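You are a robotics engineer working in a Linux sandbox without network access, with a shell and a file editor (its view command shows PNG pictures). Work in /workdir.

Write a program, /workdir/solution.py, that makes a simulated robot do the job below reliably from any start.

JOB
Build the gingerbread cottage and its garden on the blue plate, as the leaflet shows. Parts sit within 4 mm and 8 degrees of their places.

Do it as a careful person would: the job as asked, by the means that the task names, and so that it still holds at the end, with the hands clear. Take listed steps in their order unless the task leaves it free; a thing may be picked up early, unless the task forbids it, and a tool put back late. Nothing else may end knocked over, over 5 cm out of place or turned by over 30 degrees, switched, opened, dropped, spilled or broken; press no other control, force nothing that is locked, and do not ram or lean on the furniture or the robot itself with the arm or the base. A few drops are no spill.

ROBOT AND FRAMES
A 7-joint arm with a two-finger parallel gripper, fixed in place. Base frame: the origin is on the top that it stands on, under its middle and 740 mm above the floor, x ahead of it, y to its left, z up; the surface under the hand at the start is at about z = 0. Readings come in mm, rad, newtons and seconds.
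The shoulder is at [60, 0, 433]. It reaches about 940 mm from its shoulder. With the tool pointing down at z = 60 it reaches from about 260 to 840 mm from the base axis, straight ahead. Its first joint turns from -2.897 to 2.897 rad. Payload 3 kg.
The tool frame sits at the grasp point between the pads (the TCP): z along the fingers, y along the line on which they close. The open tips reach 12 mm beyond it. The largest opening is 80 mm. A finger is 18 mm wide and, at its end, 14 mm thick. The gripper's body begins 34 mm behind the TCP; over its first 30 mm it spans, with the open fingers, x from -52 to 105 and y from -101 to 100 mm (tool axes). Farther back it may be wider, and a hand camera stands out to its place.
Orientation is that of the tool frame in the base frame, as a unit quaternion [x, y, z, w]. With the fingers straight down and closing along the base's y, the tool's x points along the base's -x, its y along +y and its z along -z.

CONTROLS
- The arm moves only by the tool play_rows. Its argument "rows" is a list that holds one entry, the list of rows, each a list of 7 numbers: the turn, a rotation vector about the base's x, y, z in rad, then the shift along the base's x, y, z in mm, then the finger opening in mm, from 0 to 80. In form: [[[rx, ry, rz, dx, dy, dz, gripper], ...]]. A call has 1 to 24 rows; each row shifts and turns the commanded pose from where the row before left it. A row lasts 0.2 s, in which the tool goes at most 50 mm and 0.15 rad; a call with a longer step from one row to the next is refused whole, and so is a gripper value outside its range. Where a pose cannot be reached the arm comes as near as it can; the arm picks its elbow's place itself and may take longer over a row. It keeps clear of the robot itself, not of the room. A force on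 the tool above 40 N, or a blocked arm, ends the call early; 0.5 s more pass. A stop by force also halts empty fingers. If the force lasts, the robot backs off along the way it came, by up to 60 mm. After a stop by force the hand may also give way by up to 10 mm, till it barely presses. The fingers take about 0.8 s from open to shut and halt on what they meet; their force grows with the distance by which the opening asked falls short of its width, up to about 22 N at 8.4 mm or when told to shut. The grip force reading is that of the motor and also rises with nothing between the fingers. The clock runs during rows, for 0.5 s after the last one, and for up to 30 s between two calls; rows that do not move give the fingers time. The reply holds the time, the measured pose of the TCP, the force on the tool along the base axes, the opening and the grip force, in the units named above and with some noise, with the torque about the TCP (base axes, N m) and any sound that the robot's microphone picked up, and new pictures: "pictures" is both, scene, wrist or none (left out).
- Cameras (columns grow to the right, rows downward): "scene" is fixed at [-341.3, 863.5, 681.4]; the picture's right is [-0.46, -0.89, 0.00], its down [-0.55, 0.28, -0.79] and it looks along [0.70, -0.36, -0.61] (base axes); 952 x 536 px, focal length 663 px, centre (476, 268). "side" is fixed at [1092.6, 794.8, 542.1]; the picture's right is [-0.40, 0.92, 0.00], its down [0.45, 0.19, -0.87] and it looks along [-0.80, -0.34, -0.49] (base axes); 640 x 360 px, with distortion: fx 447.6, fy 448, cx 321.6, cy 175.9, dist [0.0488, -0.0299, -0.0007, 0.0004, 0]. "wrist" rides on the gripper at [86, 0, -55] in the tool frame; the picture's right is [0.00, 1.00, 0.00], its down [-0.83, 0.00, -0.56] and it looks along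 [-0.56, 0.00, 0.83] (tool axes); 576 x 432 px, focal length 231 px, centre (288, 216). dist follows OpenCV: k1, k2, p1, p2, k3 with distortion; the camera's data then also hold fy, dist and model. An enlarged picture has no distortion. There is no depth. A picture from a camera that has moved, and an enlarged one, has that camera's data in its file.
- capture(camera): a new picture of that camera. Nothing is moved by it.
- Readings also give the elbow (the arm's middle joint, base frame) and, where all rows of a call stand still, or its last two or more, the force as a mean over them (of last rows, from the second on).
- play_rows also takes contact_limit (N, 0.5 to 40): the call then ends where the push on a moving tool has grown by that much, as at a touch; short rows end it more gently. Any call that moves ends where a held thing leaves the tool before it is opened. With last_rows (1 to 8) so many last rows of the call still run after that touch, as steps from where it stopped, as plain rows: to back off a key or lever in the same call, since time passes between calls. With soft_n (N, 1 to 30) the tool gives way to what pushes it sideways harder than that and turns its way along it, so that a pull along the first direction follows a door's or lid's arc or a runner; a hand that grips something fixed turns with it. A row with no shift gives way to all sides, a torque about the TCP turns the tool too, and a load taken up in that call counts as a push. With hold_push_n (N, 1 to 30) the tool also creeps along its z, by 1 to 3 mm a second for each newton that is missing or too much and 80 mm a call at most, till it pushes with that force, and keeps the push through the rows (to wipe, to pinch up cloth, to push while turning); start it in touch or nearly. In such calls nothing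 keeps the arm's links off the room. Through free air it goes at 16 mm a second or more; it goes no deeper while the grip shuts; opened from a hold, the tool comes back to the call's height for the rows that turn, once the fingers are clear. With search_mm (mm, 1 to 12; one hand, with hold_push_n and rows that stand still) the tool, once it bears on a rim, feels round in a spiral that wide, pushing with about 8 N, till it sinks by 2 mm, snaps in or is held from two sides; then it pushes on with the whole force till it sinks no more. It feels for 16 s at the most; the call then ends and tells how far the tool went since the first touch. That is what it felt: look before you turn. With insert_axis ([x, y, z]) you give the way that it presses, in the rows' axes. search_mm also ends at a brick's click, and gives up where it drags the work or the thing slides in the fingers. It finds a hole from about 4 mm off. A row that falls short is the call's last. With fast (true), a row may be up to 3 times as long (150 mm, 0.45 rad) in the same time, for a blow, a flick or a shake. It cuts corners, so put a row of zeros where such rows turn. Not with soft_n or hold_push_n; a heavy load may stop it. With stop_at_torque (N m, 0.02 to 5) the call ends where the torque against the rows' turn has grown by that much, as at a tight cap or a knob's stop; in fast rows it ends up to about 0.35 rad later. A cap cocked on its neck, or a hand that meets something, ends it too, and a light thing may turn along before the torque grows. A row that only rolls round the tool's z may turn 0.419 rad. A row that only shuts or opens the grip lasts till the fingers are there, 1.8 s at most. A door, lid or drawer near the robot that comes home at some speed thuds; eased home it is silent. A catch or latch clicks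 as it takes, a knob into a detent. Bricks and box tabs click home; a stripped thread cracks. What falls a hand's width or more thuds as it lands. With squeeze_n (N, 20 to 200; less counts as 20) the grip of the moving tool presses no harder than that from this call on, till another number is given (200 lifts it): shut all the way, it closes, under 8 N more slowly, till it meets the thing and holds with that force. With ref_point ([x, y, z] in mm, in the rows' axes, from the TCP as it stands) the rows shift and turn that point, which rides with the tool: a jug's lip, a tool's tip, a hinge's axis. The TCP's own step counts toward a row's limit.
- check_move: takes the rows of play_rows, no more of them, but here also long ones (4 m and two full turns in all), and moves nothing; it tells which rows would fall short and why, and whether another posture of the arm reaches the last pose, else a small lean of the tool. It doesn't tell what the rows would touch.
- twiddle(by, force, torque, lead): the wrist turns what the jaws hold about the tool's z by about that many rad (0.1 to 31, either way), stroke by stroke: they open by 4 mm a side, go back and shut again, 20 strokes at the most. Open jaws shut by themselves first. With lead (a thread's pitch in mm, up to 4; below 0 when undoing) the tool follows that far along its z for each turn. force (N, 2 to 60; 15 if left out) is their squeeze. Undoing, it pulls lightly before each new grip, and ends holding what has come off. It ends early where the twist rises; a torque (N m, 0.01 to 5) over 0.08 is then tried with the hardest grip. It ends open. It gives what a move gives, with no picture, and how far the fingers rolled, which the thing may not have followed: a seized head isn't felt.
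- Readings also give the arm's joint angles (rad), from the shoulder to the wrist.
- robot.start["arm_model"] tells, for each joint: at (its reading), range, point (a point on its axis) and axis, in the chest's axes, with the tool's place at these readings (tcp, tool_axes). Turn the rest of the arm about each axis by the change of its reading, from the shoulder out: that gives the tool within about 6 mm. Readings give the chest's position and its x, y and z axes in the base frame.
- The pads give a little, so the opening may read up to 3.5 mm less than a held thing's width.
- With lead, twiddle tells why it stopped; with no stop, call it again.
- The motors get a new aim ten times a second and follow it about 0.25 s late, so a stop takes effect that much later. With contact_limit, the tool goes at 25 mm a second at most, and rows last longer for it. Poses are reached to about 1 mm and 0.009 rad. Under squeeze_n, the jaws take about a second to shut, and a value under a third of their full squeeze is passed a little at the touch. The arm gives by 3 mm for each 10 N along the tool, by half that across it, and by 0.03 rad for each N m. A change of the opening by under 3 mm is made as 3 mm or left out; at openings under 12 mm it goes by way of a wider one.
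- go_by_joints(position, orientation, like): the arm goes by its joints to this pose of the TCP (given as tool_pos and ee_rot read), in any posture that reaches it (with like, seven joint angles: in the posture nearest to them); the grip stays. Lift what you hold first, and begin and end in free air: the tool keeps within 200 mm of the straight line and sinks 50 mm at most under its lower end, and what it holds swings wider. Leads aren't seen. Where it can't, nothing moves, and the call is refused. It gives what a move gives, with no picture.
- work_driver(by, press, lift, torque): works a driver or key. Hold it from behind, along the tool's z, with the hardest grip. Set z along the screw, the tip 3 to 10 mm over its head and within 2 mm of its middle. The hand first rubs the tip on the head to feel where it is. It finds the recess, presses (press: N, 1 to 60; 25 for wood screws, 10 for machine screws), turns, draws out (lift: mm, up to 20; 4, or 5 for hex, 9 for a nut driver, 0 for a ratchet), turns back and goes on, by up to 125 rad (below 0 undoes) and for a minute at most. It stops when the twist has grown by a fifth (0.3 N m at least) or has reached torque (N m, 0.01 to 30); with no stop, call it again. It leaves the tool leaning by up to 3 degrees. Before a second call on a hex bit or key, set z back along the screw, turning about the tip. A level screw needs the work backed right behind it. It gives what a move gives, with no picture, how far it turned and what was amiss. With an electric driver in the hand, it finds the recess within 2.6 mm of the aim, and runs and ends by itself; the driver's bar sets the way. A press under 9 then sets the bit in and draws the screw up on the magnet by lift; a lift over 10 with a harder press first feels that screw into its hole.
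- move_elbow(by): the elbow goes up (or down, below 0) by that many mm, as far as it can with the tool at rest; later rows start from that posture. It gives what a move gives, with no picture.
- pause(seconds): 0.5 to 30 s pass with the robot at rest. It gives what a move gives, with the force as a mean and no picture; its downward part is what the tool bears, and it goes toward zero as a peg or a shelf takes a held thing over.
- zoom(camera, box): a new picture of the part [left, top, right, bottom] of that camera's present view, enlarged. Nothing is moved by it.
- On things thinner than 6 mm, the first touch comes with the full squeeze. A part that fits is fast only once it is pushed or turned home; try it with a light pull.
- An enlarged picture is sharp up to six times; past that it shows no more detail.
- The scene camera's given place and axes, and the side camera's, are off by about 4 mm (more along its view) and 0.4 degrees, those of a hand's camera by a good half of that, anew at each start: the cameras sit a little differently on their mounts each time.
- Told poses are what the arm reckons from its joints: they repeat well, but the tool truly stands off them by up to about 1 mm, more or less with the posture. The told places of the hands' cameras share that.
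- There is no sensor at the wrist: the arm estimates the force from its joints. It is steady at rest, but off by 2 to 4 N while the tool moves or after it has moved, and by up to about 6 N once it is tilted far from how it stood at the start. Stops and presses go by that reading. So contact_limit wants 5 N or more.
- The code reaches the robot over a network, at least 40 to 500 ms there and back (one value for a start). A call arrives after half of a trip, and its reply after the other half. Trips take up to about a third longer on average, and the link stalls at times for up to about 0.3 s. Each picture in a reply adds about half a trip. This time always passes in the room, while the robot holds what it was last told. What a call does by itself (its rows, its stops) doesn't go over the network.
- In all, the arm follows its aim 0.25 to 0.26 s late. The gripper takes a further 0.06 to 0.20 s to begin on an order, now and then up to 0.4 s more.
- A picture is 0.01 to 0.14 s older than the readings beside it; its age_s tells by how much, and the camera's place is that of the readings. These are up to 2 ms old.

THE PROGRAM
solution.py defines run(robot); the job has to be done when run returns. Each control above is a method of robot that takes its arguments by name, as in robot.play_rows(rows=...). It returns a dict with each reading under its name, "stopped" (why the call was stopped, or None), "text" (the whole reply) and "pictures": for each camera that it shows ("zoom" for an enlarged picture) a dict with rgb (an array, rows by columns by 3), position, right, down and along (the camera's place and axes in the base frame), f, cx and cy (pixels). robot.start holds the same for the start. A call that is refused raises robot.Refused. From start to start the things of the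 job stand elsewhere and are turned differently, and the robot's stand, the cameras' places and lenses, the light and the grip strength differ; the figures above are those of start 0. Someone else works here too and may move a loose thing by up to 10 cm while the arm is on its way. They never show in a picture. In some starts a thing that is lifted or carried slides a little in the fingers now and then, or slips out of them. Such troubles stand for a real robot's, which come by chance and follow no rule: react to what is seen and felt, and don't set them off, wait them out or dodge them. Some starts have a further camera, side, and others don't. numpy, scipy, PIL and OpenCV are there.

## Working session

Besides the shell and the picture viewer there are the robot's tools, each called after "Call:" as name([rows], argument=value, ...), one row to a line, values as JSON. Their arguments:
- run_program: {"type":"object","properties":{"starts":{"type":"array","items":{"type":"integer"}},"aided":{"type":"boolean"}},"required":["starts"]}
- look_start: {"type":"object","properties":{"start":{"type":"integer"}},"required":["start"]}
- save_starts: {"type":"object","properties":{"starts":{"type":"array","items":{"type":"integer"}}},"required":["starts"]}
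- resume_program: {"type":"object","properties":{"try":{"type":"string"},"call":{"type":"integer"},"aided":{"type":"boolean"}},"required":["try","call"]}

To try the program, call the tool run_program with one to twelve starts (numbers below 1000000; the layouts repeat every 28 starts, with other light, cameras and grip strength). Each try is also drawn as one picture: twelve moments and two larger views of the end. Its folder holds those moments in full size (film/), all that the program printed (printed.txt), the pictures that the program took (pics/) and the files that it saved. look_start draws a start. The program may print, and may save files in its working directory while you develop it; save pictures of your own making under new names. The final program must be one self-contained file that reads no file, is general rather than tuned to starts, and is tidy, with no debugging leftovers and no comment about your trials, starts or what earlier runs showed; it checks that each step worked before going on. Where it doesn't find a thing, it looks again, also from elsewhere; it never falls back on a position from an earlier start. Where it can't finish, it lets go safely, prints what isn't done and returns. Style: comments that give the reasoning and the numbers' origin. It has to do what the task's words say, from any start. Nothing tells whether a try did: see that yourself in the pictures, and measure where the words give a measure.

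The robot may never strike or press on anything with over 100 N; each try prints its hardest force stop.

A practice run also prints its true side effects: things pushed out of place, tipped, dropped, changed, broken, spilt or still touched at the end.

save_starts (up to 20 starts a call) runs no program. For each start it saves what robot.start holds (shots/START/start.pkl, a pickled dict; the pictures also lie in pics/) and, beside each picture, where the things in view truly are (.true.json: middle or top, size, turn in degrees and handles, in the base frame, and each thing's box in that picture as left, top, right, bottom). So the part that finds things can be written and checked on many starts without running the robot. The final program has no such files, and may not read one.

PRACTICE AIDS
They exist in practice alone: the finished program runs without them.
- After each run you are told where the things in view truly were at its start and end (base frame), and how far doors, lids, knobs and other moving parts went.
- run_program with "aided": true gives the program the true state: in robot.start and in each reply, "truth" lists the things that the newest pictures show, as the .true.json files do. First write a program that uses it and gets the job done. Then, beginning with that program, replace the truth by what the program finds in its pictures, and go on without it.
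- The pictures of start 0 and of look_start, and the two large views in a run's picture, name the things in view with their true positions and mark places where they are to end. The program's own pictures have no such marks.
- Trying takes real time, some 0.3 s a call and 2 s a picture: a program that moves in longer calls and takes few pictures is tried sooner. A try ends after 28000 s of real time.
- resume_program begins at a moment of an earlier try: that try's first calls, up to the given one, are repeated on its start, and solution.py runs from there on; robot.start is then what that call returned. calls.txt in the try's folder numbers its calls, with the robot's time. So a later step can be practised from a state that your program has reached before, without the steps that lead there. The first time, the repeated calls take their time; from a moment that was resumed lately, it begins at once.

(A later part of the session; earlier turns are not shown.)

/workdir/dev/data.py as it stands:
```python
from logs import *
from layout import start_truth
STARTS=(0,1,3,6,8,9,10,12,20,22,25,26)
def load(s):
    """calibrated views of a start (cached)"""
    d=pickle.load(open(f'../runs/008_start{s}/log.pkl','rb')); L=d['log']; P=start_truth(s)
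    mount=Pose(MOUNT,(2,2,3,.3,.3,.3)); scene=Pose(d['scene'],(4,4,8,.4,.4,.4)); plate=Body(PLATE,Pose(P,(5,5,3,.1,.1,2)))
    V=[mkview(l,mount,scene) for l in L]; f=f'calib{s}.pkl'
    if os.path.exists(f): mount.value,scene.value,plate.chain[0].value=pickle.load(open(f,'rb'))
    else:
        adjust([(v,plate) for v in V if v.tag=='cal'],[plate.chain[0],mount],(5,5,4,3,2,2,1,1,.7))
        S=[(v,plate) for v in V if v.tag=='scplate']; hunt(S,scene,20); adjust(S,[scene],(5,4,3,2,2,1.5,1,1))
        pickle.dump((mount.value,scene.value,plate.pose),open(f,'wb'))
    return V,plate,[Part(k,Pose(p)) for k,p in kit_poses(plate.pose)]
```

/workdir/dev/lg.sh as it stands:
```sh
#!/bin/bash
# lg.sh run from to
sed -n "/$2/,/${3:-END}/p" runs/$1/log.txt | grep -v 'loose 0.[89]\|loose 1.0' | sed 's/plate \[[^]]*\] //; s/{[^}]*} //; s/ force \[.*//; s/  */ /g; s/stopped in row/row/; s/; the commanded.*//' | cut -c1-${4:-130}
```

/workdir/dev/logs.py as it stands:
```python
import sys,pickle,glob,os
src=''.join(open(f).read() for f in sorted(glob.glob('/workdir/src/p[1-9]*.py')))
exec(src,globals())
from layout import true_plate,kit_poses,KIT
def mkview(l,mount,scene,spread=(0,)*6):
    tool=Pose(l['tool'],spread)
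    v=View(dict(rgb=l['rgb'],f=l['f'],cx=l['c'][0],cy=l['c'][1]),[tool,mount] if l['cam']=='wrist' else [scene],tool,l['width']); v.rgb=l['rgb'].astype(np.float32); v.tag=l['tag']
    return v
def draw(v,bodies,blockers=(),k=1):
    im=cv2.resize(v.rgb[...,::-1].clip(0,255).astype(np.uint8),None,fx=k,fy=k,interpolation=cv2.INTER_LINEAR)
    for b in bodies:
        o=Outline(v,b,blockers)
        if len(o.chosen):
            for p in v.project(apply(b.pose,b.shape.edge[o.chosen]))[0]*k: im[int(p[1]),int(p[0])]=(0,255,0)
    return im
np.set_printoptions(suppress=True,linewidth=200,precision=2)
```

Call:
run_program(starts=[1,6,25])

```text
start 1: the program ran to its end; ended at 108 s after 85 calls; force stops 0; side effects: none; picture: runs/035_start1/film.png
truly, at the start (base frame, mm): cottage plate middle [277.0, 450.0, 28.0], turned -179.0 degrees; gingerbread gable middle [512.0, 409.0, 67.0], turned -179.0 degrees; gingerbread gable middle [513.0, 359.0, 67.0], turned -179.0 degrees; gingerbread wall middle [510.0, 509.0, 46.0], turned -179.0 degrees; gingerbread wall middle [511.0, 459.0, 46.0], turned -179.0 degrees; gingerbread roof panel middle [42.0, 400.0, 42.0], turned -179.0 degrees; gingerbread roof panel middle [43.0, 350.0, 42.0], turned -179.0 degrees; wafer ridge middle [273.0, 610.0, 23.0], turned -89.0 degrees; orange gumdrop middle [104.0, 581.0, 17.0], turned -179.0 degrees; orange gumdrop middle [49.0, 580.0, 17.0], turned -179.0 degrees; orange gumdrop middle [-6.0, 579.0, 17.0], turned -179.0 degrees; biscuit door middle [41.0, 500.0, 39.0], turned -179.0 degrees; biscuit tree middle [76.0, 451.0, 53.0], turned -179.0 degrees; biscuit tree middle [8.0, 449.0, 53.0], turned -179.0 degrees; fudge chimney middle [-82.0, 358.0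, 71.0], turned -179.0 degrees; peppermint post middle [614.0, 591.0, 28.0], turned -179.0 degrees
truly, at the end (base frame, mm): cottage plate middle [277.0, 450.0, 28.0], turned -179.0 degrees; gingerbread gable middle [512.0, 409.0, 67.0], turned -179.0 degrees; gingerbread gable middle [513.0, 359.0, 67.0], turned -179.0 degrees; gingerbread wall middle [510.0, 509.0, 46.0], turned -179.0 degrees; gingerbread wall middle [511.0, 459.0, 46.0], turned -179.0 degrees; gingerbread roof panel middle [42.0, 400.0, 42.0], turned -179.0 degrees; gingerbread roof panel middle [43.0, 350.0, 42.0], turned -179.0 degrees; wafer ridge middle [273.0, 610.0, 23.0], turned -89.0 degrees; orange gumdrop middle [104.0, 581.0, 17.0], turned -179.0 degrees; orange gumdrop middle [49.0, 580.0, 17.0], turned -179.0 degrees; orange gumdrop middle [-6.0, 579.0, 17.0], turned -179.0 degrees; biscuit door middle [41.0, 500.0, 39.0], turned -179.0 degrees; biscuit tree middle [76.0, 451.0, 53.0], turned -179.0 degrees; biscuit tree middle [8.0, 449.0, 53.0], turned -179.0 degrees; fudge chimney middle [-82.0, 358.0, 71.0], turned -179.0 degrees; peppermint post middle [614.0, 591.0, 28.0], turned -179.0 degrees

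start 6: the program ran to its end; ended at 109 s after 85 calls; force stops 0; side effects: none; picture: runs/035_start6/film.png
truly, at the start (base frame, mm): cottage plate middle [422.0, 347.0, 28.0], turned -179.0 degrees; gingerbread gable middle [657.0, 304.0, 67.0], turned -179.0 degrees; gingerbread gable middle [658.0, 254.0, 67.0], turned -179.0 degrees; gingerbread wall middle [656.0, 404.0, 46.0], turned -179.0 degrees; gingerbread wall middle [657.0, 354.0, 46.0], turned -179.0 degrees; gingerbread roof panel middle [187.0, 299.0, 42.0], turned -179.0 degrees; gingerbread roof panel middle [188.0, 249.0, 42.0], turned -179.0 degrees; wafer ridge middle [420.0, 507.0, 23.0], turned -89.0 degrees; orange gumdrop middle [250.0, 480.0, 17.0], turned -179.0 degrees; orange gumdrop middle [195.0, 479.0, 17.0], turned -179.0 degrees; orange gumdrop middle [140.0, 479.0, 17.0], turned -179.0 degrees; biscuit door middle [186.0, 399.0, 39.0], turned -179.0 degrees; biscuit tree middle [221.0, 350.0, 53.0], turned -179.0 degrees; biscuit tree middle [153.0, 349.0, 53.0], turned -179.0 degrees; fudge chimney middle [63.0, 258.0, 71.0], turned -179.0 degrees; peppermint post middle [760.0, 485.0, 28.0], turned -179.0 degrees
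truly, at the end (base frame, mm): cottage plate middle [422.0, 347.0, 28.0], turned -179.0 degrees; gingerbread gable middle [657.0, 304.0, 67.0], turned -179.0 degrees; gingerbread gable middle [658.0, 254.0, 67.0], turned -179.0 degrees; gingerbread wall middle [656.0, 404.0, 46.0], turned -179.0 degrees; gingerbread wall middle [657.0, 354.0, 46.0], turned -179.0 degrees; gingerbread roof panel middle [187.0, 299.0, 42.0], turned -179.0 degrees; gingerbread roof panel middle [188.0, 249.0, 42.0], turned -179.0 degrees; wafer ridge middle [420.0, 507.0, 23.0], turned -89.0 degrees; orange gumdrop middle [250.0, 480.0, 17.0], turned -179.0 degrees; orange gumdrop middle [195.0, 479.0, 17.0], turned -179.0 degrees; orange gumdrop middle [140.0, 479.0, 17.0], turned -179.0 degrees; biscuit door middle [186.0, 399.0, 39.0], turned -179.0 degrees; biscuit tree middle [221.0, 350.0, 53.0], turned -179.0 degrees; biscuit tree middle [153.0, 349.0, 53.0], turned -179.0 degrees; fudge chimney middle [63.0, 258.0, 71.0], turned -179.0 degrees; peppermint post middle [760.0, 485.0, 28.0], turned -179.0 degrees

start 25: the program ran to its end; ended at 124 s after 85 calls; force stops 0; side effects: none; picture: runs/035_start25/film.png
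truly, at the start (base frame, mm): cottage plate middle [574.0, 78.0, 28.0], turned 135.0 degrees; gingerbread gable middle [707.0, -121.0, 67.0], turned 135.0 degrees; gingerbread gable middle [672.0, -156.0, 67.0], turned 135.0 degrees; gingerbread wall middle [778.0, -50.0, 46.0], turned 135.0 degrees; gingerbread wall middle [743.0, -85.0, 46.0], turned 135.0 degrees; gingerbread roof panel middle [376.0, 213.0, 42.0], turned 135.0 degrees; gingerbread roof panel middle [341.0, 178.0, 42.0], turned 135.0 degrees; wafer ridge middle [688.0, 191.0, 23.0], turned -135.0 degrees; orange gumdrop middle [550.0, 294.0, 17.0], turned 135.0 degrees; orange gumdrop middle [511.0, 333.0, 17.0], turned 135.0 degrees; orange gumdrop middle [473.0, 372.0, 17.0], turned 135.0 degrees; biscuit door middle [447.0, 283.0, 39.0], turned 135.0 degrees; biscuit tree middle [436.0, 224.0, 53.0], turned 135.0 degrees; biscuit tree middle [388.0, 272.0, 53.0], turned 135.0 degrees; fudge chimney middle [260.0, 274.0, 71.0], turned 135.0 degrees; peppermint post middle [909.0, -68.0, 28.0], turned 135.0 degrees
truly, at the end (base frame, mm): cottage plate middle [574.0, 78.0, 28.0], turned 135.0 degrees; gingerbread gable middle [707.0, -121.0, 67.0], turned 135.0 degrees; gingerbread gable middle [672.0, -156.0, 67.0], turned 135.0 degrees; gingerbread wall middle [778.0, -50.0, 46.0], turned 135.0 degrees; gingerbread wall middle [743.0, -85.0, 46.0], turned 135.0 degrees; gingerbread roof panel middle [376.0, 213.0, 42.0], turned 135.0 degrees; gingerbread roof panel middle [341.0, 178.0, 42.0], turned 135.0 degrees; wafer ridge middle [688.0, 191.0, 23.0], turned -135.0 degrees; orange gumdrop middle [550.0, 294.0, 17.0], turned 135.0 degrees; orange gumdrop middle [511.0, 333.0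, 17.0], turned 135.0 degrees; orange gumdrop middle [473.0, 372.0, 17.0], turned 135.0 degrees; biscuit door middle [447.0, 283.0, 39.0], turned 135.0 degrees; biscuit tree middle [436.0, 224.0, 53.0], turned 135.0 degrees; biscuit tree middle [388.0, 272.0, 53.0], turned 135.0 degrees; fudge chimney middle [260.0, 274.0, 71.0], turned 135.0 degrees; peppermint post middle [909.0, -68.0, 28.0], turned 135.0 degrees
```

```bash
cd /workdir; python3 -c "
import pickle,numpy as np
for s in (1,6,25):
    R=pickle.load(open('runs/035_start%d/R.pkl'%s,'rb')); print('==',s)
    print('lin',' '.join('%.1f>%.1f'%r[1:3] for r in R if r[0]=='lin'))
    print('wc',' | '.join('%.1f %.1f>%.1f (%.1f)'%(R[i-1][2],R[i][1],R[i][2],(R[i][2]-2*R[i-1][2]+1)%2-1) for i in range(len(R)) if R[i][0]=='c'))
    print('sq',' | '.join('%.1f>%.1f %.1f>%.1f t%.1f'%(*R[i-1][1:3],R[i][1],R[i][2],R[i][4]) for i in range(len(R)) if R[i][0]=='sqc'))
    print('int',' '.join('%.1f>%.1f'%r[1:3] for r in R if r[0] in('x','int','o','o2')))
"; sed -n '/STEP 10/,/STEP 12/p' runs/032_start6/log.txt | cut -c1-190
```

```text
== 1
lin 23.5>23.9 36.9>36.9 12.7>12.9 32.3>32.7 26.6>27.0 48.4>48.6 22.9>22.8 45.1>44.8
wc 14.8 10.7>10.6 (-1.0) | 16.0 6.5>5.7 (-0.3) | 15.6 6.7>7.2 (0.0) | 15.2 7.3>6.5 (0.1) | 15.6 8.9>9.1 (-0.1) | 14.1 8.4>8.4 (0.2) | 13.3 7.1>6.5 (-0.1) | 15.6 9.4>8.7 (-0.5) | 14.8 8.2>7.2 (-0.4) | 16.3 10.9>10.3 (-0.3) | 15.6 9.4>8.7 (-0.5) | 14.8 8.2>7.6 (0.0) | 13.7 9.8>9.1 (-0.3) | 14.1 7.9>8.4 (0.2) | 14.4 10.5>10.3 (-0.5) | 15.6 8.1>8.7 (-0.5) | 14.8 8.0>7.6 (0.0) | 14.4 8.0>7.2 (0.4) | 14.1 10.5>10.3 (0.1) | 13.3 9.3>8.4 (-0.2)
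sq 26.3>26.6 20.3>20.5 t1.1 | 29.1>29.6 14.4>14.8 t1.2 | 29.5>30.0 12.6>12.5 t1.2 | 27.3>27.4 13.5>13.7 t1.3 | 27.8>27.4 20.0>19.4 t1.1 | 26.9>26.6 12.5>12.5 t1.2 | 27.6>27.4 14.0>14.4 t1.2 | 26.4>26.2 17.8>17.9 t1.0 | 27.2>27.0 18.7>18.6 t1.1 | 26.8>26.6 21.4>21.7 t1.0
int 30.0>29.6 13.3>13.7 15.8>14.8 15.9>14.8 14.3>14.8 16.0>14.8 14.4>15.6 14.5>15.6 15.4>14.8 15.2>14.8 15.8>14.8 80.0>79.8 22.0>21.7 80.0>80.2 22.0>22.4 80.0>80.2 22.0>22.0
== 6
lin 23.5>23.6 36.9>36.5 12.7>12.6 32.3>32.6 26.6>26.6 48.4>48.6 22.9>22.7 45.1>44.6
wc 14.6 10.7>10.6 (-0.6) | 15.7 6.5>7.4 (0.0) | 15.3 6.7>6.7 (0.1) | 15.7 7.3>7.2 (-0.2) | 15.1 8.9>8.3 (0.1) | 14.2 8.4>8.6 (0.2) | 12.8 7.1>7.4 (-0.2) | 15.5 9.4>8.8 (-0.2) | 14.8 8.2>7.6 (0.0) | 15.5 10.9>10.4 (-0.6) | 14.6 9.4>9.2 (0.0) | 15.1 8.2>8.3 (0.1) | 13.1 9.8>10.3 (0.1) | 14.2 7.9>8.5 (0.1) | 14.4 10.5>10.4 (-0.4) | 15.5 8.1>8.6 (-0.4) | 14.8 8.0>7.6 (0.0) | 14.6 8.0>9.0 (-0.2) | 14.0 10.5>10.1 (0.1) | 14.0 9.3>9.9 (-0.1)
sq 26.3>25.9 20.3>20.0 t1.1 | 29.1>29.0 14.4>14.0 t1.3 | 29.5>29.2 12.6>12.2 t1.4 | 27.3>27.2 13.5>13.1 t1.3 | 27.8>28.1 20.0>19.1 t1.7 | 26.9>27.2 12.5>12.2 t1.3 | 27.6>27.4 14.0>15.3 t1.3 | 26.4>26.3 17.8>17.8 t1.1 | 27.2>26.8 18.7>19.3 t1.1 | 26.8>27.2 21.4>21.2 t1.0
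int 30.0>30.2 13.3>13.9 15.8>14.9 15.9>16.9 14.3>14.9 16.0>14.9 14.4>15.8 14.5>14.9 15.4>14.9 15.2>13.9 15.8>14.9 80.0>79.6 22.0>22.3 80.0>79.6 22.0>21.8 80.0>79.9 22.0>21.6
== 25
lin 23.5>23.5 36.9>36.7 12.7>12.6 32.3>32.6 26.6>26.5 48.4>48.6 22.9>22.4 45.1>45.6
wc 14.6 10.7>10.5 (-0.7) | 15.6 6.5>7.1 (-0.1) | 15.3 6.7>6.5 (-0.1) | 15.3 7.3>6.8 (0.2) | 15.6 8.9>9.5 (0.3) | 13.6 8.4>9.2 (0.0) | 13.3 7.1>6.5 (-0.1) | 15.3 9.4>8.8 (0.2) | 15.0 8.2>7.5 (-0.5) | 15.6 10.9>10.5 (-0.7) | 14.6 9.4>9.2 (0.0) | 15.0 8.2>8.2 (0.2) | 13.3 9.8>10.2 (-0.4) | 14.3 7.9>8.2 (-0.4) | 14.3 10.5>10.2 (-0.4) | 15.3 8.1>8.8 (0.2) | 14.6 8.0>7.5 (0.3) | 14.3 8.0>8.8 (0.2) | 13.6 10.5>10.5 (-0.7) | 13.6 9.3>9.5 (0.3)
sq 26.3>26.5 20.3>21.4 t1.2 | 29.1>29.2 14.4>14.6 t1.5 | 29.5>29.6 12.6>11.6 t2.3 | 27.3>27.5 13.5>13.6 t1.7 | 27.8>27.5 20.0>19.7 t1.3 | 26.9>26.9 12.5>12.9 t1.6 | 27.6>27.9 14.0>13.9 t1.4 | 26.4>26.9 17.8>17.7 t1.3 | 27.2>26.9 18.7>19.0 t1.2 | 26.8>26.9 21.4>21.8 t1.2
int 30.0>29.9 13.3>13.9 15.8>15.6 15.9>14.6 14.3>14.6 16.0>15.0 14.4>15.6 14.5>15.6 15.4>15.0 15.2>13.9 15.8>15.0 80.0>79.9 22.0>22.1 80.0>79.9 22.0>22.1 80.0>79.6 22.0>21.8
493  620 STEP 10 chimney real 837 [ 0.5  0.3  0.2  2.3 -0.2  0.5 -0.7]
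495  623  plan g2 seat 0.4s
499  631  loose 0.96 [ 0.4 -0.6  0.   0.9] ERR [-0. -0. -1.] tilt 0/0
501  633  loose 0.90 [ 0.2 -0.2 -0.2  0.1] ERR [-0. -0. -1.] tilt 0/0
503  635  loose 0.96 [-0.3 -0.4  0.2 -0.3] ERR [-0.  0. -1.] tilt 0/0
509  642 STOP play_rows stopped in row 2: the held thing left the tool [-0.7, -0.5, 0.2] [62.7, 259.5, 113.9] 19.4 3.5
509  642  pinch 6 19.4/2.4 26.5 21.4 19.4/3.5
512  650 STOP play_rows stopped in row 3: the held thing left the tool [-1.2, -0.9, -2.2] [327.6, 255.4, 230.7] 19.4 3.3
512  650  move {'speed': 25} err [-65.8   1.9 -38.8] [-12.1   0.1 -33.6] w 19.4 3.3
513  652 STOP play_rows stopped in row 7: the held thing left the tool [-1.7, -0.4, -1.8] [390.3, 253.1, 269.4] 19.4 3.3
513  652  move {'speed': 25} err [-3.1 -0.4 -0.1] [-0.5 -0.2 -1.6] w 19.4 3.3
517  653  held  0.89 0.86 plate [-0.3  0.3  0.2  0. ] sl [0.1 0.5] part [ 1.3 -0.1  5.   0.1 -6.4  0.2] ERR [-1.  1. -0.] tilt 6/6 gain 0.5
518  658 STOP play_rows stopped in row 6: touch [-1.3, 0.0, -2.3] [393.6, 253.5, 223.2] 19.4 2.9
518  658  move {'speed': 10, 'contact_limit': 10} err [ 0.1  0.4 78. ] [ 0.  -4.   0.1] w 19.4 2.9
518  658 TROUBLE chimney stopped in row 6: the force on the tool changed by as much a [ 29.9  92.5 206. ]
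526  663  held  0.81 0.89 plate [-0.5  0.1  0.3 -0. ] sl [ 0.2 -0. ] part [  1.8  -0.1  -5.1   0.2 -10.    0.5] ERR [-1.  1. -1.] tilt 4/4 gain 0.7
530  671  held  0.73 0.85 plate [-0.5  0.1  0.2 -0. ] sl [ 0.1 -0.2] part [ 1.5 -0.1 -4.3  0.1 -9.8  0.5] ERR [-1.  0. -1.] tilt 1/1 gain 3.8
531  675  move {'speed': 2.5, 'contact_limit': 10} err [ 0.7  0.1 -0.3] [-0.  -0.3 -0.2] w 19.4 3.5
534  675  held  0.75 0.84 plate [-0.9  0.1  0.1 -0. ] sl [-0.3 -0.3] part [ 1.4 -0.2 -3.9 -0.4 -9.9  0.2] ERR [-1.  0. -1.] tilt 0/1 gain 3.0
535  678  grip 31.45 -> 31.3 0.0 force [-0.7, -2.0, -0.8] [-0.6, -1.4, -0.6] moved [0.2 0.  0.4]
539  679  built 0.73 0.87 plate [-0.4  0.2  0.  -0. ] sl [ 0.  -0.3] part [ 0.4 -0.4  0.1 -0.2 -0.3 -0.2] ERR [-1. -0. -1.] tilt 0/0
539  679 STEP 11 door real 925 [ 0.2  0.3  0.4  2.7  0.4  0.1 -1.4]
541  682  plan g0 seat 0.5s
544  687  loose 0.97 [ 0.2  0.1 -0.1 -0.3] ERR [-1. -1. -1.] tilt 0/0
546  689  loose 0.97 [-0.1 -0.2  0.   0.1] ERR [-1. -0. -1.] tilt 0/0
548  691  loose 0.86 [-0.   0.1 -0.   0.2] ERR [-1. -1. -1.] tilt 0/0
551  695  pinch 3 36.4 32.4 29.9/1.9
556  701  held  0.91 0.93 plate [ 0.1 -0.2  0.4  0.1] sl [0.  0.2] part [-0.  -0.  -0.2  0.  -0.3 -0. ] ERR [-1. -0. -1.] tilt 1/0 gain 0.3
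560  704  held  0.92 0.89 plate [-0.2  0.1  0.7  0.1] sl [ 0.1 -0.5] part [-0.  -0.  -0.2  0.  -0.3 -0. ] ERR [-1. -0. -2.] tilt 0/0 gain 0.7
564  707  held  0.90 nan plate [ 0.1 -0.1  0.3  0. ] sl [0.2 0. ] part [-0.  -0.  -0.2  0.  -0.3 -0. ] ERR [-1. -0. -1.] tilt 0/0 gain 0.0
565  710  move {'speed': 2.5, 'contact_limit': 10} err [ 0.3  0.6 -0.8] [-0.1  0.3 -0.5] w 30.1 1.7
568  710  held  0.91 nan plate [ 0.1 -0.1  0.   0. ] sl [0.1 0.2] part [-0.  -0.  -0.2  0.  -0.3 -0. ] ERR [-1.  0. -0.] tilt 1/1 gain 0.0
569  712  grip 38 -> 38.0 0.1 force [-0.7, -0.2, 2.1] [-0.5, -0.5, 0.8] moved [-0.3 -1.   0.5]
573  714  built 0.92 1.00 plate [ 0.  -0.1  0.5  0. ] sl [ 0.1 -0.1] part [-0.4 -0.2  0.1 -0.3 -0.   0.3] ERR [-0. -1. -1.] tilt 0/0
573  714 STEP 12 tree real 971 [ 0.9  1.   0.2  1.5 -0.5  1.5 -0.3]
```

```bash
cd /workdir; dev/lg.sh 032_start1 'STEP 14' 'END' 175 | head -120
```

```text
686 886 STEP 14 post real 1146 [ 0.5 0.6 0.4 2.3 -0.5 0.4 -1.9]
688 891 plan g0 seat 3.0s
696 904 grip 0 -> 10.3 15.7
701 908 held 0.85 0.96 sl [-0.1 0.3] part [-1.8 0.1 2. 0.1 1.8 -0. ] ERR! [266. 48. -90.] tilt 0/2 gain 6.7
705 912 held 0.84 0.90 sl [ 0. -0.1] part [-1.8 0.1 2. 0.1 1.8 -0. ] ERR! [264. 47. -25.] tilt 0/0 gain 0.3
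706 915 move err [-0.2 0.8 -0.1] [-0.2 -0.2 0.2] w 10.3 16.0
709 915 held 0.84 0.83 sl [-0.5 -0.2] part [-1.8 0.1 2. 0.1 1.8 -0. ] ERR! [265. 47. -9.] tilt 0/0 gain 2.5
710 918 grip 20 -> 20.1 0.0
714 920 built 0.90 0.92 sl [-0. -0.2] part [ 2. 0.3 -1.2 -0.1 1.6 -0. ] ERR! [267. 47. -7.] tilt 0/2
714 920 STEP 15 post real 1188 [ 0.5 1. 0.6 1.7 -0.4 0.9 -2.1]
716 925 plan g0 seat 1.9s
724 938 grip 0 -> 9.9 15.3
730 945 held 0.90 0.87 sl [-0.2 0.2] part [-2.1 0. 1.6 0.9 1.5 -0.3] ERR! [311. 50. -97.] tilt 0/2 gain 8.5
734 950 held 0.88 0.84 sl [-0. 0.1] part [-2.1 0. 1.6 0.9 1.5 -0.3] ERR! [309. 48. -25.] tilt 0/0 gain 1.2
735 953 STOP play_rows row 6: touch [-0.3, -0.1, 0.2] [306.6, 546.9, 64.0] 9.9 14.9
735 953 move err [-0.3 1.1 10.1] [-0.1 -0.1 0. ] w 9.9 14.9
738 953 held 0.88 0.74 sl [0.1 0.1] part [-2.1 0. 1.6 0.9 1.5 -0.3] ERR! [310. 47. -19.] tilt 0/0 gain 2.7
738 953 TROUBLE post it did not go in [-31.5 -96.3 47.2]
747 961 held 0.89 0.77 sl [-0. 0.4] part [-2.1 0. 1.6 0.9 1.5 -0.3] ERR! [309. 48. -95.] tilt 0/0 gain 2.0
751 966 held 0.89 0.77 sl [-0.1 0.2] part [-2.1 0. 1.6 0.9 1.5 -0.3] ERR! [310. 47. -26.] tilt 0/0 gain 3.0
752 969 move err [ 0.1 0.1 -0.2] [0.3 0.2 0.1] w 9.9 14.6
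755 969 held 0.86 0.78 sl [ 0. -0.3] part [-2.1 0. 1.6 0.9 1.5 -0.3] ERR! [309. 48. -9.] tilt 0/0 gain 2.1
756 972 grip 20 -> 19.8 0.1
760 974 built 0.91 0.92 sl [-0.4 0.1] part [-0.1 1.3 0.1 -0.3 0.1 -0. ] ERR! [309. 50. -9.] tilt 0/0
760 974 STEP 16 post real 1257 [ 0.5 1. 0.7 1.6 -0.7 1.1 -2.5]
762 982 ELBOW go_by_joints None [ 0.4 0.2 0.7 2.4 -0.2 0.6 -0.6] [ 1.1 0.1 -0. 2.4 -0. 0.6 -0.8]
763 982 plan g0 seat 2.0s
771 995 grip 0 -> 9.9 16.1
777 1005 held 0.93 0.95 sl [-0.1 0.3] part [-2.1 0.1 1.5 -0. 2.1 -0. ] ERR! [369. 52. -65.] tilt 0/2 gain 6.4
781 1008 held 0.88 0.83 sl [-0.3 0.3] part [-2.1 0.1 1.5 -0. 2.1 -0. ] ERR! [369. 50. -26.] tilt 0/0 gain 0.2
782 1012 STOP play_rows row 6: touch [0.0, 0.5, -0.9] [245.8, 546.3, 63.1] 9.9 16.0
782 1012 move err [-0.1 1.4 9.6] [ 0. 0.1 -0.1] w 9.9 16.0
785 1012 held 0.89 0.85 sl [-0.2 0.1] part [-3. 0.1 1.8 0.1 -1.5 -0.1] ERR! [370. 50. -20.] tilt 0/4 gain 6.6
785 1012 TROUBLE post it did not go in [ 29. -96.7 47.2]
794 1019 held 0.92 0.95 sl [-0.1 0.3] part [-3. 0.1 1.8 0.1 -1.5 -0.1] ERR! [370. 49. -64.] tilt 0/0 gain 0.1
798 1022 held 0.89 0.81 sl [-0.2 0.3] part [-3. 0.1 1.8 0.1 -1.5 -0.1] ERR! [369. 50. -26.] tilt 0/0 gain 0.1
799 1026 move err [ 0.4 0.3 -0.1] [-0.3 -0.1 0.2] w 9.9 15.8
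802 1026 held 0.89 0.91 sl [-0. 0.3] part [-3.3 -0. 2.1 0.3 -5.5 -0.1] ERR! [369. 51. -9.] tilt 0/4 gain 4.0
803 1028 grip 20 -> 19.8 0.1
807 1030 built 0.92 0.91 sl [-0.2 0.2] part [ 0.8 2.1 -1.4 -1.5 0.4 0. ] ERR! [370. 52. -7.] tilt 0/2
807 1030 STEP 17 post real 1332 [ 0.6 0.9 0.7 1.8 -0.7 1. -2.7]
810 1037 plan g0 seat 3.9s
818 1051 grip 0 -> 10.3 16.3
820 1056 STOP play_rows row 16: the held thing left the tool [1.6, -0.6, -1.7] [423.5, 568.5, 94.2] 0.0 16.7
820 1056 move err [223.2 26.5 -70.9] [ 29.7 0.3 109.4] w 0.0 16.7
820 1056 TROUBLE post row 16: the held thing left the tool; the command [-149.1 -115.8 77.1]
823 1058 grip 8.0 -> 8.0 0.0
825 1063 ELBOW go_by_joints None [ 0.3 0.2 0.8 2.4 -0.2 0.6 -0.6] [ 1.1 0.1 -0. 2.4 0. 0.6 -0.8]
835 1071 review dropped unbuilt [] rac 0.86 1/0 roo 0.98 0/1 tre 0.85 1/0
835 1071 seek 0 missing ['post'] 5s
866 1109 seek 0 missing ['post'] 8s
897 1151 seek 0 missing ['post'] 9s
928 1193 seek 1 missing [] 7s ('post', [-290.0, 194.0, -4.0], 'ERR! [-95. 294. -17.] tilt 90/23')
928 1193 STEP 17 post real 1482 [ 2. 0. -0.1 2.5 -0. 0.6 1.6]
930 1206 plan g0 seat 2.0s
932 1214 ELBOW move_elbow 50.69102122139611 [ 1.6 1. -1. 1.9 0.4 1. 1. ] [ 1.3 0.8 -0.7 1.9 0. 0.9 1.3]
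934 1216 loose 0.45 [ 0.7 -0.6 -0.2 -0. ] ERR! [-96. 294. -17.] tilt 90/23
934 1216 TROUBLE post it is not where it was [-288. 151.4 80.6]
948 1234 review dropped unbuilt [] rac 0.93 1/0
948 1234 seek 0 missing ['post'] 3s
979 1272 seek 0 missing ['post'] 9s
1010 1314 seek 0 missing ['post'] 7s
1041 1354 seek 0 missing ['post'] 9s
1041 1354 STEP 17 post real 1627 [ 2.1 0. -0.2 2.5 0. 0.6 1.6]
1042 1368 TROUBLE post none was found [ -0.6 -0. 243.2]
1054 1378 review dropped unbuilt [] rac 0.93 0/0
1054 1378 seek 0 missing ['post'] 3s
1056 1388 ELBOW go_by_joints None [ 1.8 0.2 -0.7 2.4 0.2 0.6 -0.9] [ 1.2 0.1 -0. 2.4 0. 0.6 -0.8]
1086 1417 seek 1 missing [] 9s ('post', [-329.0, 191.0, -6.0], 'ERR! [-139. 290. -14.] tilt 90/32')
1086 1417 STEP 17 post real 1686 [ 1.6 -0. 0.3 2.6 0. 0.6 1.1]
1088 1430 plan g0 seat 0.9s
1091 1437 loose 0.23 [ 0.2 0. 0. -0.4] ERR! [-139. 290. -14.] tilt 90/32
1091 1437 TROUBLE post it is not where it was [-351.3 146.6 75. ]
1105 1456 review dropped unbuilt [] rac 0.93 0/0
1105 1456 seek 0 missing ['post'] 3s
1136 1492 seek 0 missing ['post'] 7s
1167 1533 seek 0 missing ['post'] 7s
1169 1547 ELBOW go_by_joints None [ 1.7 0.2 -0.6 2.4 0.2 0.6 -0.9] [ 1.1 0.1 -0. 2.4 0. 0.6 -0.8]
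1199 1575 seek 1 missing [] 10s ('post', [-226.0, 190.0, -6.0], 'ERR! [-38. 291. -13.] tilt 90/36')
1199 1575 STEP 17 post real 1828 [ 1.5 0. 0.3 2.5 -0. 0.6 1.6]
1201 1591 plan g0 seat 3.4s
1204 1599 loose 0.42 [-1.3 -0.1 0. 1. ] ERR! [-36. 291. -13.] tilt 90/36
1204 1599 TROUBLE post it is not where it was [-255.2 151.3 75.8]
1218 1617 review dropped unbuilt [] rac 0.94 1/0 tre 0.93 1/0
1218 1617 seek 0 missing ['post'] 3s
1249 1654 seek 0 missing ['post'] 9s
1280 1697 seek 0 missing ['post'] 10s
1311 1740 seek 0 missing ['post'] 9s
1311 1740 STEP 17 post real 1990 [ 1.6 0. 0.2 2.5 -0. 0.6 1.6]
1312 1755 TROUBLE post none was found [ -0.1 0.4 243.1]
1324 1765 review dropped unbuilt [] rac 0.93 0/0 tre 0.93 0/0
1324 1765 seek 0 missing ['post'] 3s
1355 1803 seek 0 missing ['post'] 7s
1386 1843 seek 0 missing ['post'] 6s
1417 1881 seek 1 missing [] 6s ('post', [-276.0, 192.0, 29.0], 'ERR! [-87. 301. -14.] tilt 90/153')
1417 1881 STEP 17 post real 2122 [1.8 0. 0. 2.5 0. 0.6 1.6]
1418 1892 TROUBLE post none can be reached [ -1.6 0.5 242.9]
1430 1914 review dropped unbuilt [] rac 0.93 0/0 tre 0.88 0/0
1430 1914 seek 0 missing [] 0s
1430 1914 FAILED the post cannot be put in its place
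1433 1920 END real 2163 built 17
```

```bash
cd /workdir; ls runs/032_start1 | grep '^s\|seek' | head -20; cp runs/032_start1/v0835_seek.jpg dev/a.jpg; dev/lg.sh 032_start25 'STEP 14' 'END' 175 | head -50; cat dev/tfind.py | head -50
```

```text
s0054.pkl
s0268.pkl
s0309.pkl
s0835.pkl
s0866.pkl
s0897.pkl
s0928.pkl
s0948.pkl
s0979.pkl
s1010.pkl
s1041.pkl
s1054.pkl
s1086.pkl
s1105.pkl
s1136.pkl
s1167.pkl
s1199.pkl
s1218.pkl
s1249.pkl
s1280.pkl
609 903 STEP 14 post real 1146 [-0.5 0.6 0.4 2.1 -0.5 0.5 -2. ]
611 909 plan g0 seat 2.5s
619 924 grip 0 -> 10.5 18.3
624 930 held 0.93 0.78 sl [ 0.5 -0.3] part [-1.5 -0.1 0.1 -0.4 2.3 0.1] ERR! [ 216. -159. -90.] tilt 0/2 gain 9.8
628 936 held 0.89 0.80 sl [ 0.3 -0.5] part [-1.5 -0.1 0.1 -0.4 2.2 0.1] ERR! [ 216. -158. -27.] tilt 0/0 gain 0.6
629 941 move err [-0.3 0.7 0.1] [-0.1 -0.3 0.2] w 10.5 18.3
632 941 held 0.92 0.85 sl [0. 0.2] part [-1.5 -0.1 0.1 -0.4 2.2 0.1] ERR! [ 217. -159. -8.] tilt 0/0 gain 0.3
633 944 grip 20 -> 20.4 0.0
637 946 built 0.91 0.89 sl [-0.2 -0. ] part [ 0.3 0.4 0.3 0.1 -0.4 -0. ] ERR! [ 216. -158. -9.] tilt 0/0
637 946 STEP 15 post real 1198 [-0.4 1.1 0.6 1.5 -0.4 1. -2.2]
639 953 plan g0 seat 1.6s
647 967 grip 0 -> 10.5 19.6
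649 974 STOP play_rows row 22: the held thing left the tool [-2.4, 0.6, 0.3] [725.4, 80.0, 126.8] 0.7 0.1
649 974 move err [ 63.2 -41.8 -13.4] [20.1 0. 73.1] w 0.7 0.1
649 974 TROUBLE post row 22: the held thing left the tool; the command [-104.7 -109.2 109.9]
652 976 grip 8.0 -> 7.1 0.1
654 982 ELBOW go_by_joints None [-0.7 0.3 0.8 2.3 -0.3 0.7 -0.5] [ 0.1 0.2 0. 2.3 0. 0.6 -0.8]
664 992 review dropped unbuilt [] pos 0.90 1/0 rac 0.77 1/1 roo 0.99 1/1 tre 0.88 1/2
664 992 seek 0 missing ['post'] 4s
695 1038 seek 0 missing ['post'] 9s
726 1087 seek 0 missing ['post'] 10s
757 1136 seek 0 missing ['post'] 11s
757 1136 STEP 15 post real 1369 [ 0.9 -0. -0. 2.6 0. 0.6 1.6]
759 1154 plan g0 seat 2.0s
767 1168 grip 0 -> 10.5 19.6
773 1178 held 0.87 0.81 sl [ 1.9 -0.3] part [-0.4 -0. 0.4 -0. 0.3 0.1] ERR! [ 248. -189. -96.] tilt 0/0 gain 7.7
777 1184 held 0.91 0.80 sl [1.6 0.2] part [-0.4 -0. 0.4 -0. 0.3 0.1] ERR! [ 248. -190. -25.] tilt 0/0 gain -0.4
778 1188 move err [-0.2 -0.6 0.2] [-0.2 0. -0.3] w 10.5 19.9
781 1188 held 0.90 0.90 sl [1.6 0.3] part [-0.4 -0. 0.4 -0. 0.3 0.1] ERR! [ 248. -190. -9.] tilt 0/0 gain 1.0
782 1192 grip 20 -> 20.4 0.1
786 1194 built 0.90 0.89 sl [1.1 0.7] part [-0.4 0.3 0.7 0.6 -0.3 0. ] ERR! [ 248. -189. -9.] tilt 0/1
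786 1194 STEP 16 post real 1426 [-0.1 0.9 0.3 1.6 -0.3 0.9 -2.9]
788 1201 plan g1 seat 1.6s
796 1216 grip 0 -> 10.5 17.8
802 1226 held 0.90 0.84 sl [0.8 0.6] part [ 0. 0. -0.3 -0. -0.3 -0. ] ERR [ 0. 0. -1.] tilt 1/0 gain 2.2
806 1233 held 0.92 0.95 sl [0. 0.] part [ 0. 0. -0.3 -0. -0.3 -0. ] ERR [ 0. 0. -2.] tilt 1/0 gain 0.4
807 1237 move err [-0.6 1.2 0.9] [ 0.1 -0. -0.1] w 10.5 18.2
810 1237 held 0.91 0.90 sl [-0.3 -1.2] part [ 0. 0. -0.3 -0. -0.3 -0. ] ERR [-1. 1. -1.] tilt 1/0 gain 1.4
811 1240 grip 20 -> 20.4 0.0
815 1243 built 0.92 0.93 sl [-0.2 -0.9] part [-0.9 0.5 0.1 0. 1.6 -0. ] ERR [-1. 1. -0.] tilt 0/2
815 1243 STEP 17 post real 1479 [ 0.8 0.9 -0.3 1.7 -0.6 1. -0.7]
816 1248 TROUBLE post none was found [ 0.5 -0.1 243.7]
828 1260 review dropped unbuilt [] roo 0.94 1/0 rid 0.95 0/1 tre 0.86 1/0 roo 0.95 1/0
828 1260 seek 0 missing ['post'] 5s
859 1304 seek 0 missing ['post'] 7s
890 1351 seek 0 missing ['post'] 8s
921 1398 seek 0 missing ['post'] 9s
921 1398 STEP 17 post real 1621 [ 1. -0. -0.1 2.6 -0. 0.6 1.6]
922 1414 TROUBLE post none was found [ -1.1 0.5 243.3]
934 1425 review dropped unbuilt [] roo 0.93 0/0 rid 0.94 0/0 tre 0.87 1/0 roo 0.94 0/0
from data import *
import time
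from multiprocessing import Pool
KINDS=[('gable',2),('roof panel',2),('wall',2),('chimney',1),('ridge',1),('tree',2),('door',1),('cap',1),('stem',1),('gumdrop',3),('post',4),('rack',2)]
def job(s):
    V,plate,parts=load(s); P=plate.pose; plate.kind='plate'; t0=time.time(); out=[]
    parts+=[Part('rack',Pose(P@shift(x,20,-8))) for x in(-235,235)]
    S=Survey([v for v in V if v.tag in('survey','scsurvey','high')],P[2,3]-8,[plate])
    for kind,n in KINDS:
        R=S.find(kind,n,P,(470,250),ANY and kind!='rack'); d=[min((norm((p.pose-q.pose)[:3,3])) for q in parts if q.kind==kind) for p in R]
        if len(R)<n or max(d)>3: out.append((kind,np.round(d,1).tolist(),[round(p.pose[2,2],2) for p in R]))
    return s,'%.0fs'%(time.time()-t0),out
ANY=int(sys.argv[1])
if __name__=='__main__':
    with Pool(2) as p:
        for r in p.imap(job,list(map(int,sys.argv[2:])) or STARTS): print(*r,flush=True)
```

View /workdir/dev/a.jpg

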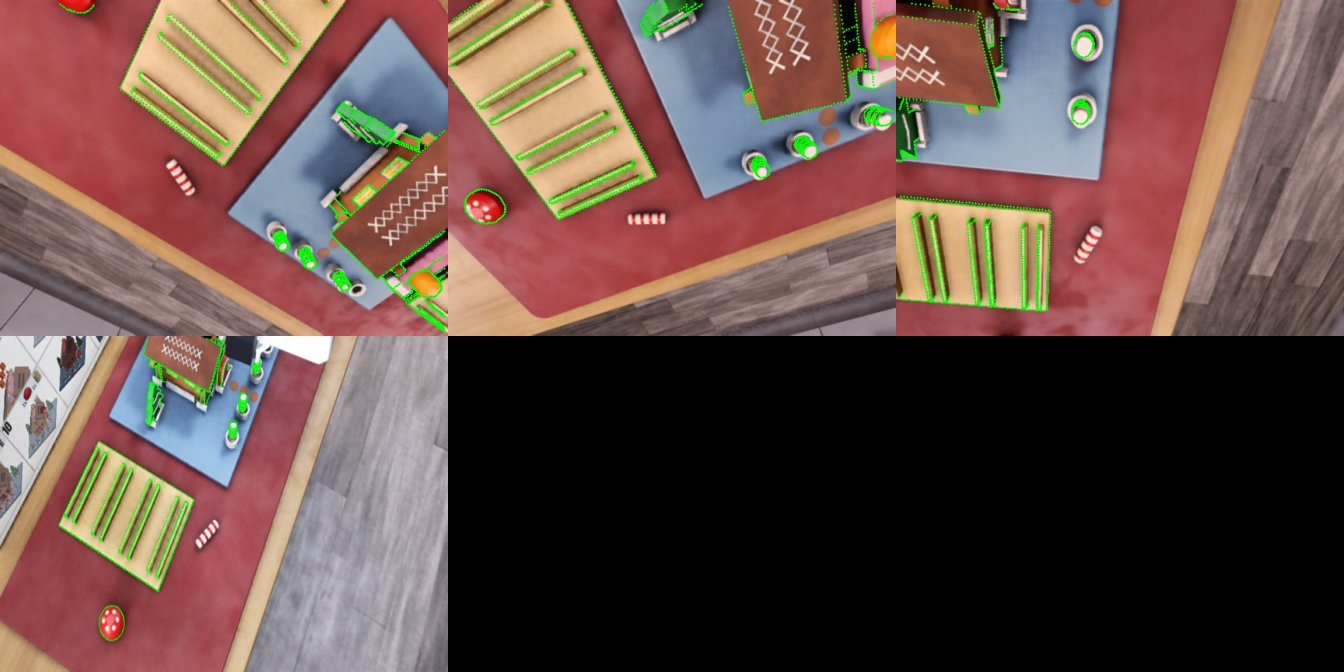

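```bash
cd /workdir; cat dev/rec.py; cat dev/teval.py; cp runs/032_start25/v0664_seek.jpg dev/a.jpg
```

```text
from logs import *
import time
def builder(st):
    b=Builder.__new__(Builder); b.arm=Arm.__new__(Arm); a=b.arm
    a.mount=Pose(st['mount']); a.scene=Pose(st['scene'],(4,4,8,.4,.4,.4)); a.shoulder=st['shoulder']; a.told_offset=st['off']; a.pose=st['pose']; a.width=st['width']; a.opening=st['opening']; a.aim=None
    a.lenses={k:dict(v,rgb=np.zeros(v['rgb'],np.uint8)) for k,v in st['lenses'].items()}
    a.elbow=st.get('elbow',a.high_elbow(a.pose)); a.reaches=lambda *w:True
    b.stand=Body(STAND); b.plate=Part('plate',Pose(st['plate0'],(1,1,.5,.05,.05,.3))); b.plate.chain[0].value=st['plate']; b.loose=[loose_part(k,p) for k,p in st['loose']]; b.built={}
    for k,p in st['built']: b.built[STEPS[k]]=Part(STEPS[k].kind,*b.base(STEPS[k]).chain,Pose(p))
    b.load=None; b.random=np.random.default_rng(0); b.follow_plate=lambda:False
    if st['load']: k,g,v,gu=st['load']; b.load=Load(k,Grip(*g[:3]),gu); b.load.slide.value=v
    return b
def views_of(d,a):
    V=[]
    for p in d['pics']:
        p=dict(p,rgb=cv2.imdecode(p['rgb'],1)); wrist=p['rgb'].shape[1]/p['rgb'].shape[0]<1.5
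        if wrist: a.pose=shift(*-a.told_offset)@camera_pose(p)@inv(MOUNT)
        tool=Pose(a.pose); V.append(View(p,[tool,a.mount] if wrist else [a.scene],tool,a.width,a.limbs())); V[-1].raw=p['rgb']
    return V
def rec(run,n):
    d=pickle.load(open(f'/workdir/runs/{run}/m{n:04d}.pkl','rb')); b=builder(d['st']); return d,b,views_of(d,b.arm)
def sheet(ims,n=3,size=(448,336),f='a.jpg'):
    ims=[cv2.resize(i,size,interpolation=cv2.INTER_AREA) for i in ims]; ims+=[ims[0]*0]*(-len(ims)%n)
    cv2.imwrite(f,np.vstack([np.hstack(ims[i:i+n]) for i in range(0,len(ims),n)]),[1,88])
from rec import *
from multiprocessing import Pool
import collections,re
def truth_of(d,part):
    c=apply(part.pose,part.shape.middle); T=[t for tr in d['truths'][-len(d['pics']):] if tr for t in (tr['things'] if isinstance(tr,dict) else tr) if part.kind in t['name']]
    if not T: return None
    t=min(T,key=lambda t:norm(t['centre']-c))
    return t if norm(t['centre']-c)<45 else None
def replay(f,reset=True):
    d=pickle.load(open(f,'rb')); b=builder(d['st']); V=views_of(d,b.arm); q=list(V); b.arm.look=lambda *a,**k:q.pop(0)
    if d['tag']=='loose':
        part=b.loose[d['st']['n']]; p0=part.pose; m=b.measure_loose(part)
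    else:
        k,seat,base=d['goal']; goal=Step(k,seat,[],base)
        if d['tag']=='held':
            if reset: b.load.slide.value=np.eye(4)
            p0=b.load.part(V[1].tool).pose; m=b.measure_site(goal); part=b.load.part(V[1].tool)
        else:
            part=Part(k,*b.base(goal).chain,Pose(seat)); p0=part.pose; m=b.measure_site(goal,part)
    return d,b,V,part,p0,m
def job(f):
    t0=time.time(); DBG[:]=[]; d,b,V,part,p0,m=replay(f); t=truth_of(d,part); mid=part.shape.middle
    tilt=lambda p:np.degrees(np.arccos(min(1,p[2,2])))
    r=dict(dbg=list(DBG),f=f[8:-4],tag=d['tag'],kind=part.kind,m=m,t=time.time()-t0,move=norm(apply(part.pose,mid)-apply(p0,mid)),turn=norm(twist(inv(p0)@part.pose)[3:]),site=getattr(b,'site_match',0),tw=twist(b.load.slide.value) if d['tag']=='held' else twist(inv(p0)@part.pose))
    if t: r.update(e=t['centre']-apply(part.pose,mid),e0=t['centre']-apply(p0,mid),et=t['tilt']-tilt(part.pose),et0=t['tilt']-tilt(p0))
    return r
if __name__=='__main__':
    tags=sys.argv[1].split(','); kinds=sys.argv[3].split(',') if len(sys.argv)>3 else None
    F=[]
    for f in sorted(glob.glob('../runs/'+sys.argv[2]+'/v*_*.jpg')):
        g=re.match(r'(.*)/v(\d+)_(\w+?)_(\w+)',f)
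        if g and g[3] in tags and (not kinds or g[4] in kinds): F.append(f'{g[1]}/m{g[2]}.pkl')
    with Pool(2) as p: R=p.map(job,F,4)
    pickle.dump(R,open('eval.pkl','wb'))
    for tag in tags:
        for k in GRIPS:
            A=[r for r in R if r['tag']==tag and r['kind']==k]
            if not A: continue
            Q=[r for r in A if 'e' not in r or (norm(r['e0'])<2.5 and abs(r['et0'])<3)]; S=[r for r in A if not any(r is q for q in Q)]
            pc=lambda v:'%.1f/%.1f'%(np.median(v),np.max(v)) if len(v) else '-'
            print('%-5s %-7s n%3d match %.2f/%.2f move %s turn %s'%(tag,k[:7],len(Q),np.nanmedian([r['m'] for r in Q]),np.nanmin([r['m'] for r in Q]),pc([r['move'] for r in Q]),pc([r['turn'] for r in Q])),
                  'mean',np.mean([r['tw'] for r in Q],0)[[0,2,4]].round(1),'| slid n%d err %s tilt %s'%(len(S),pc([norm(r['e']) for r in S]),pc([abs(r['et']) for r in S])) if S else '')
    print('t %.1f'%np.mean([r['t'] for r in R]),'bad:',[(r['f'][4:].replace('start','s').replace('/m',':'),round(float(r['move']))) for r in R if (norm(r['e'])>3.2 or abs(r['et'])>4 if 'e' in r else r['move']>3)][:30])
```

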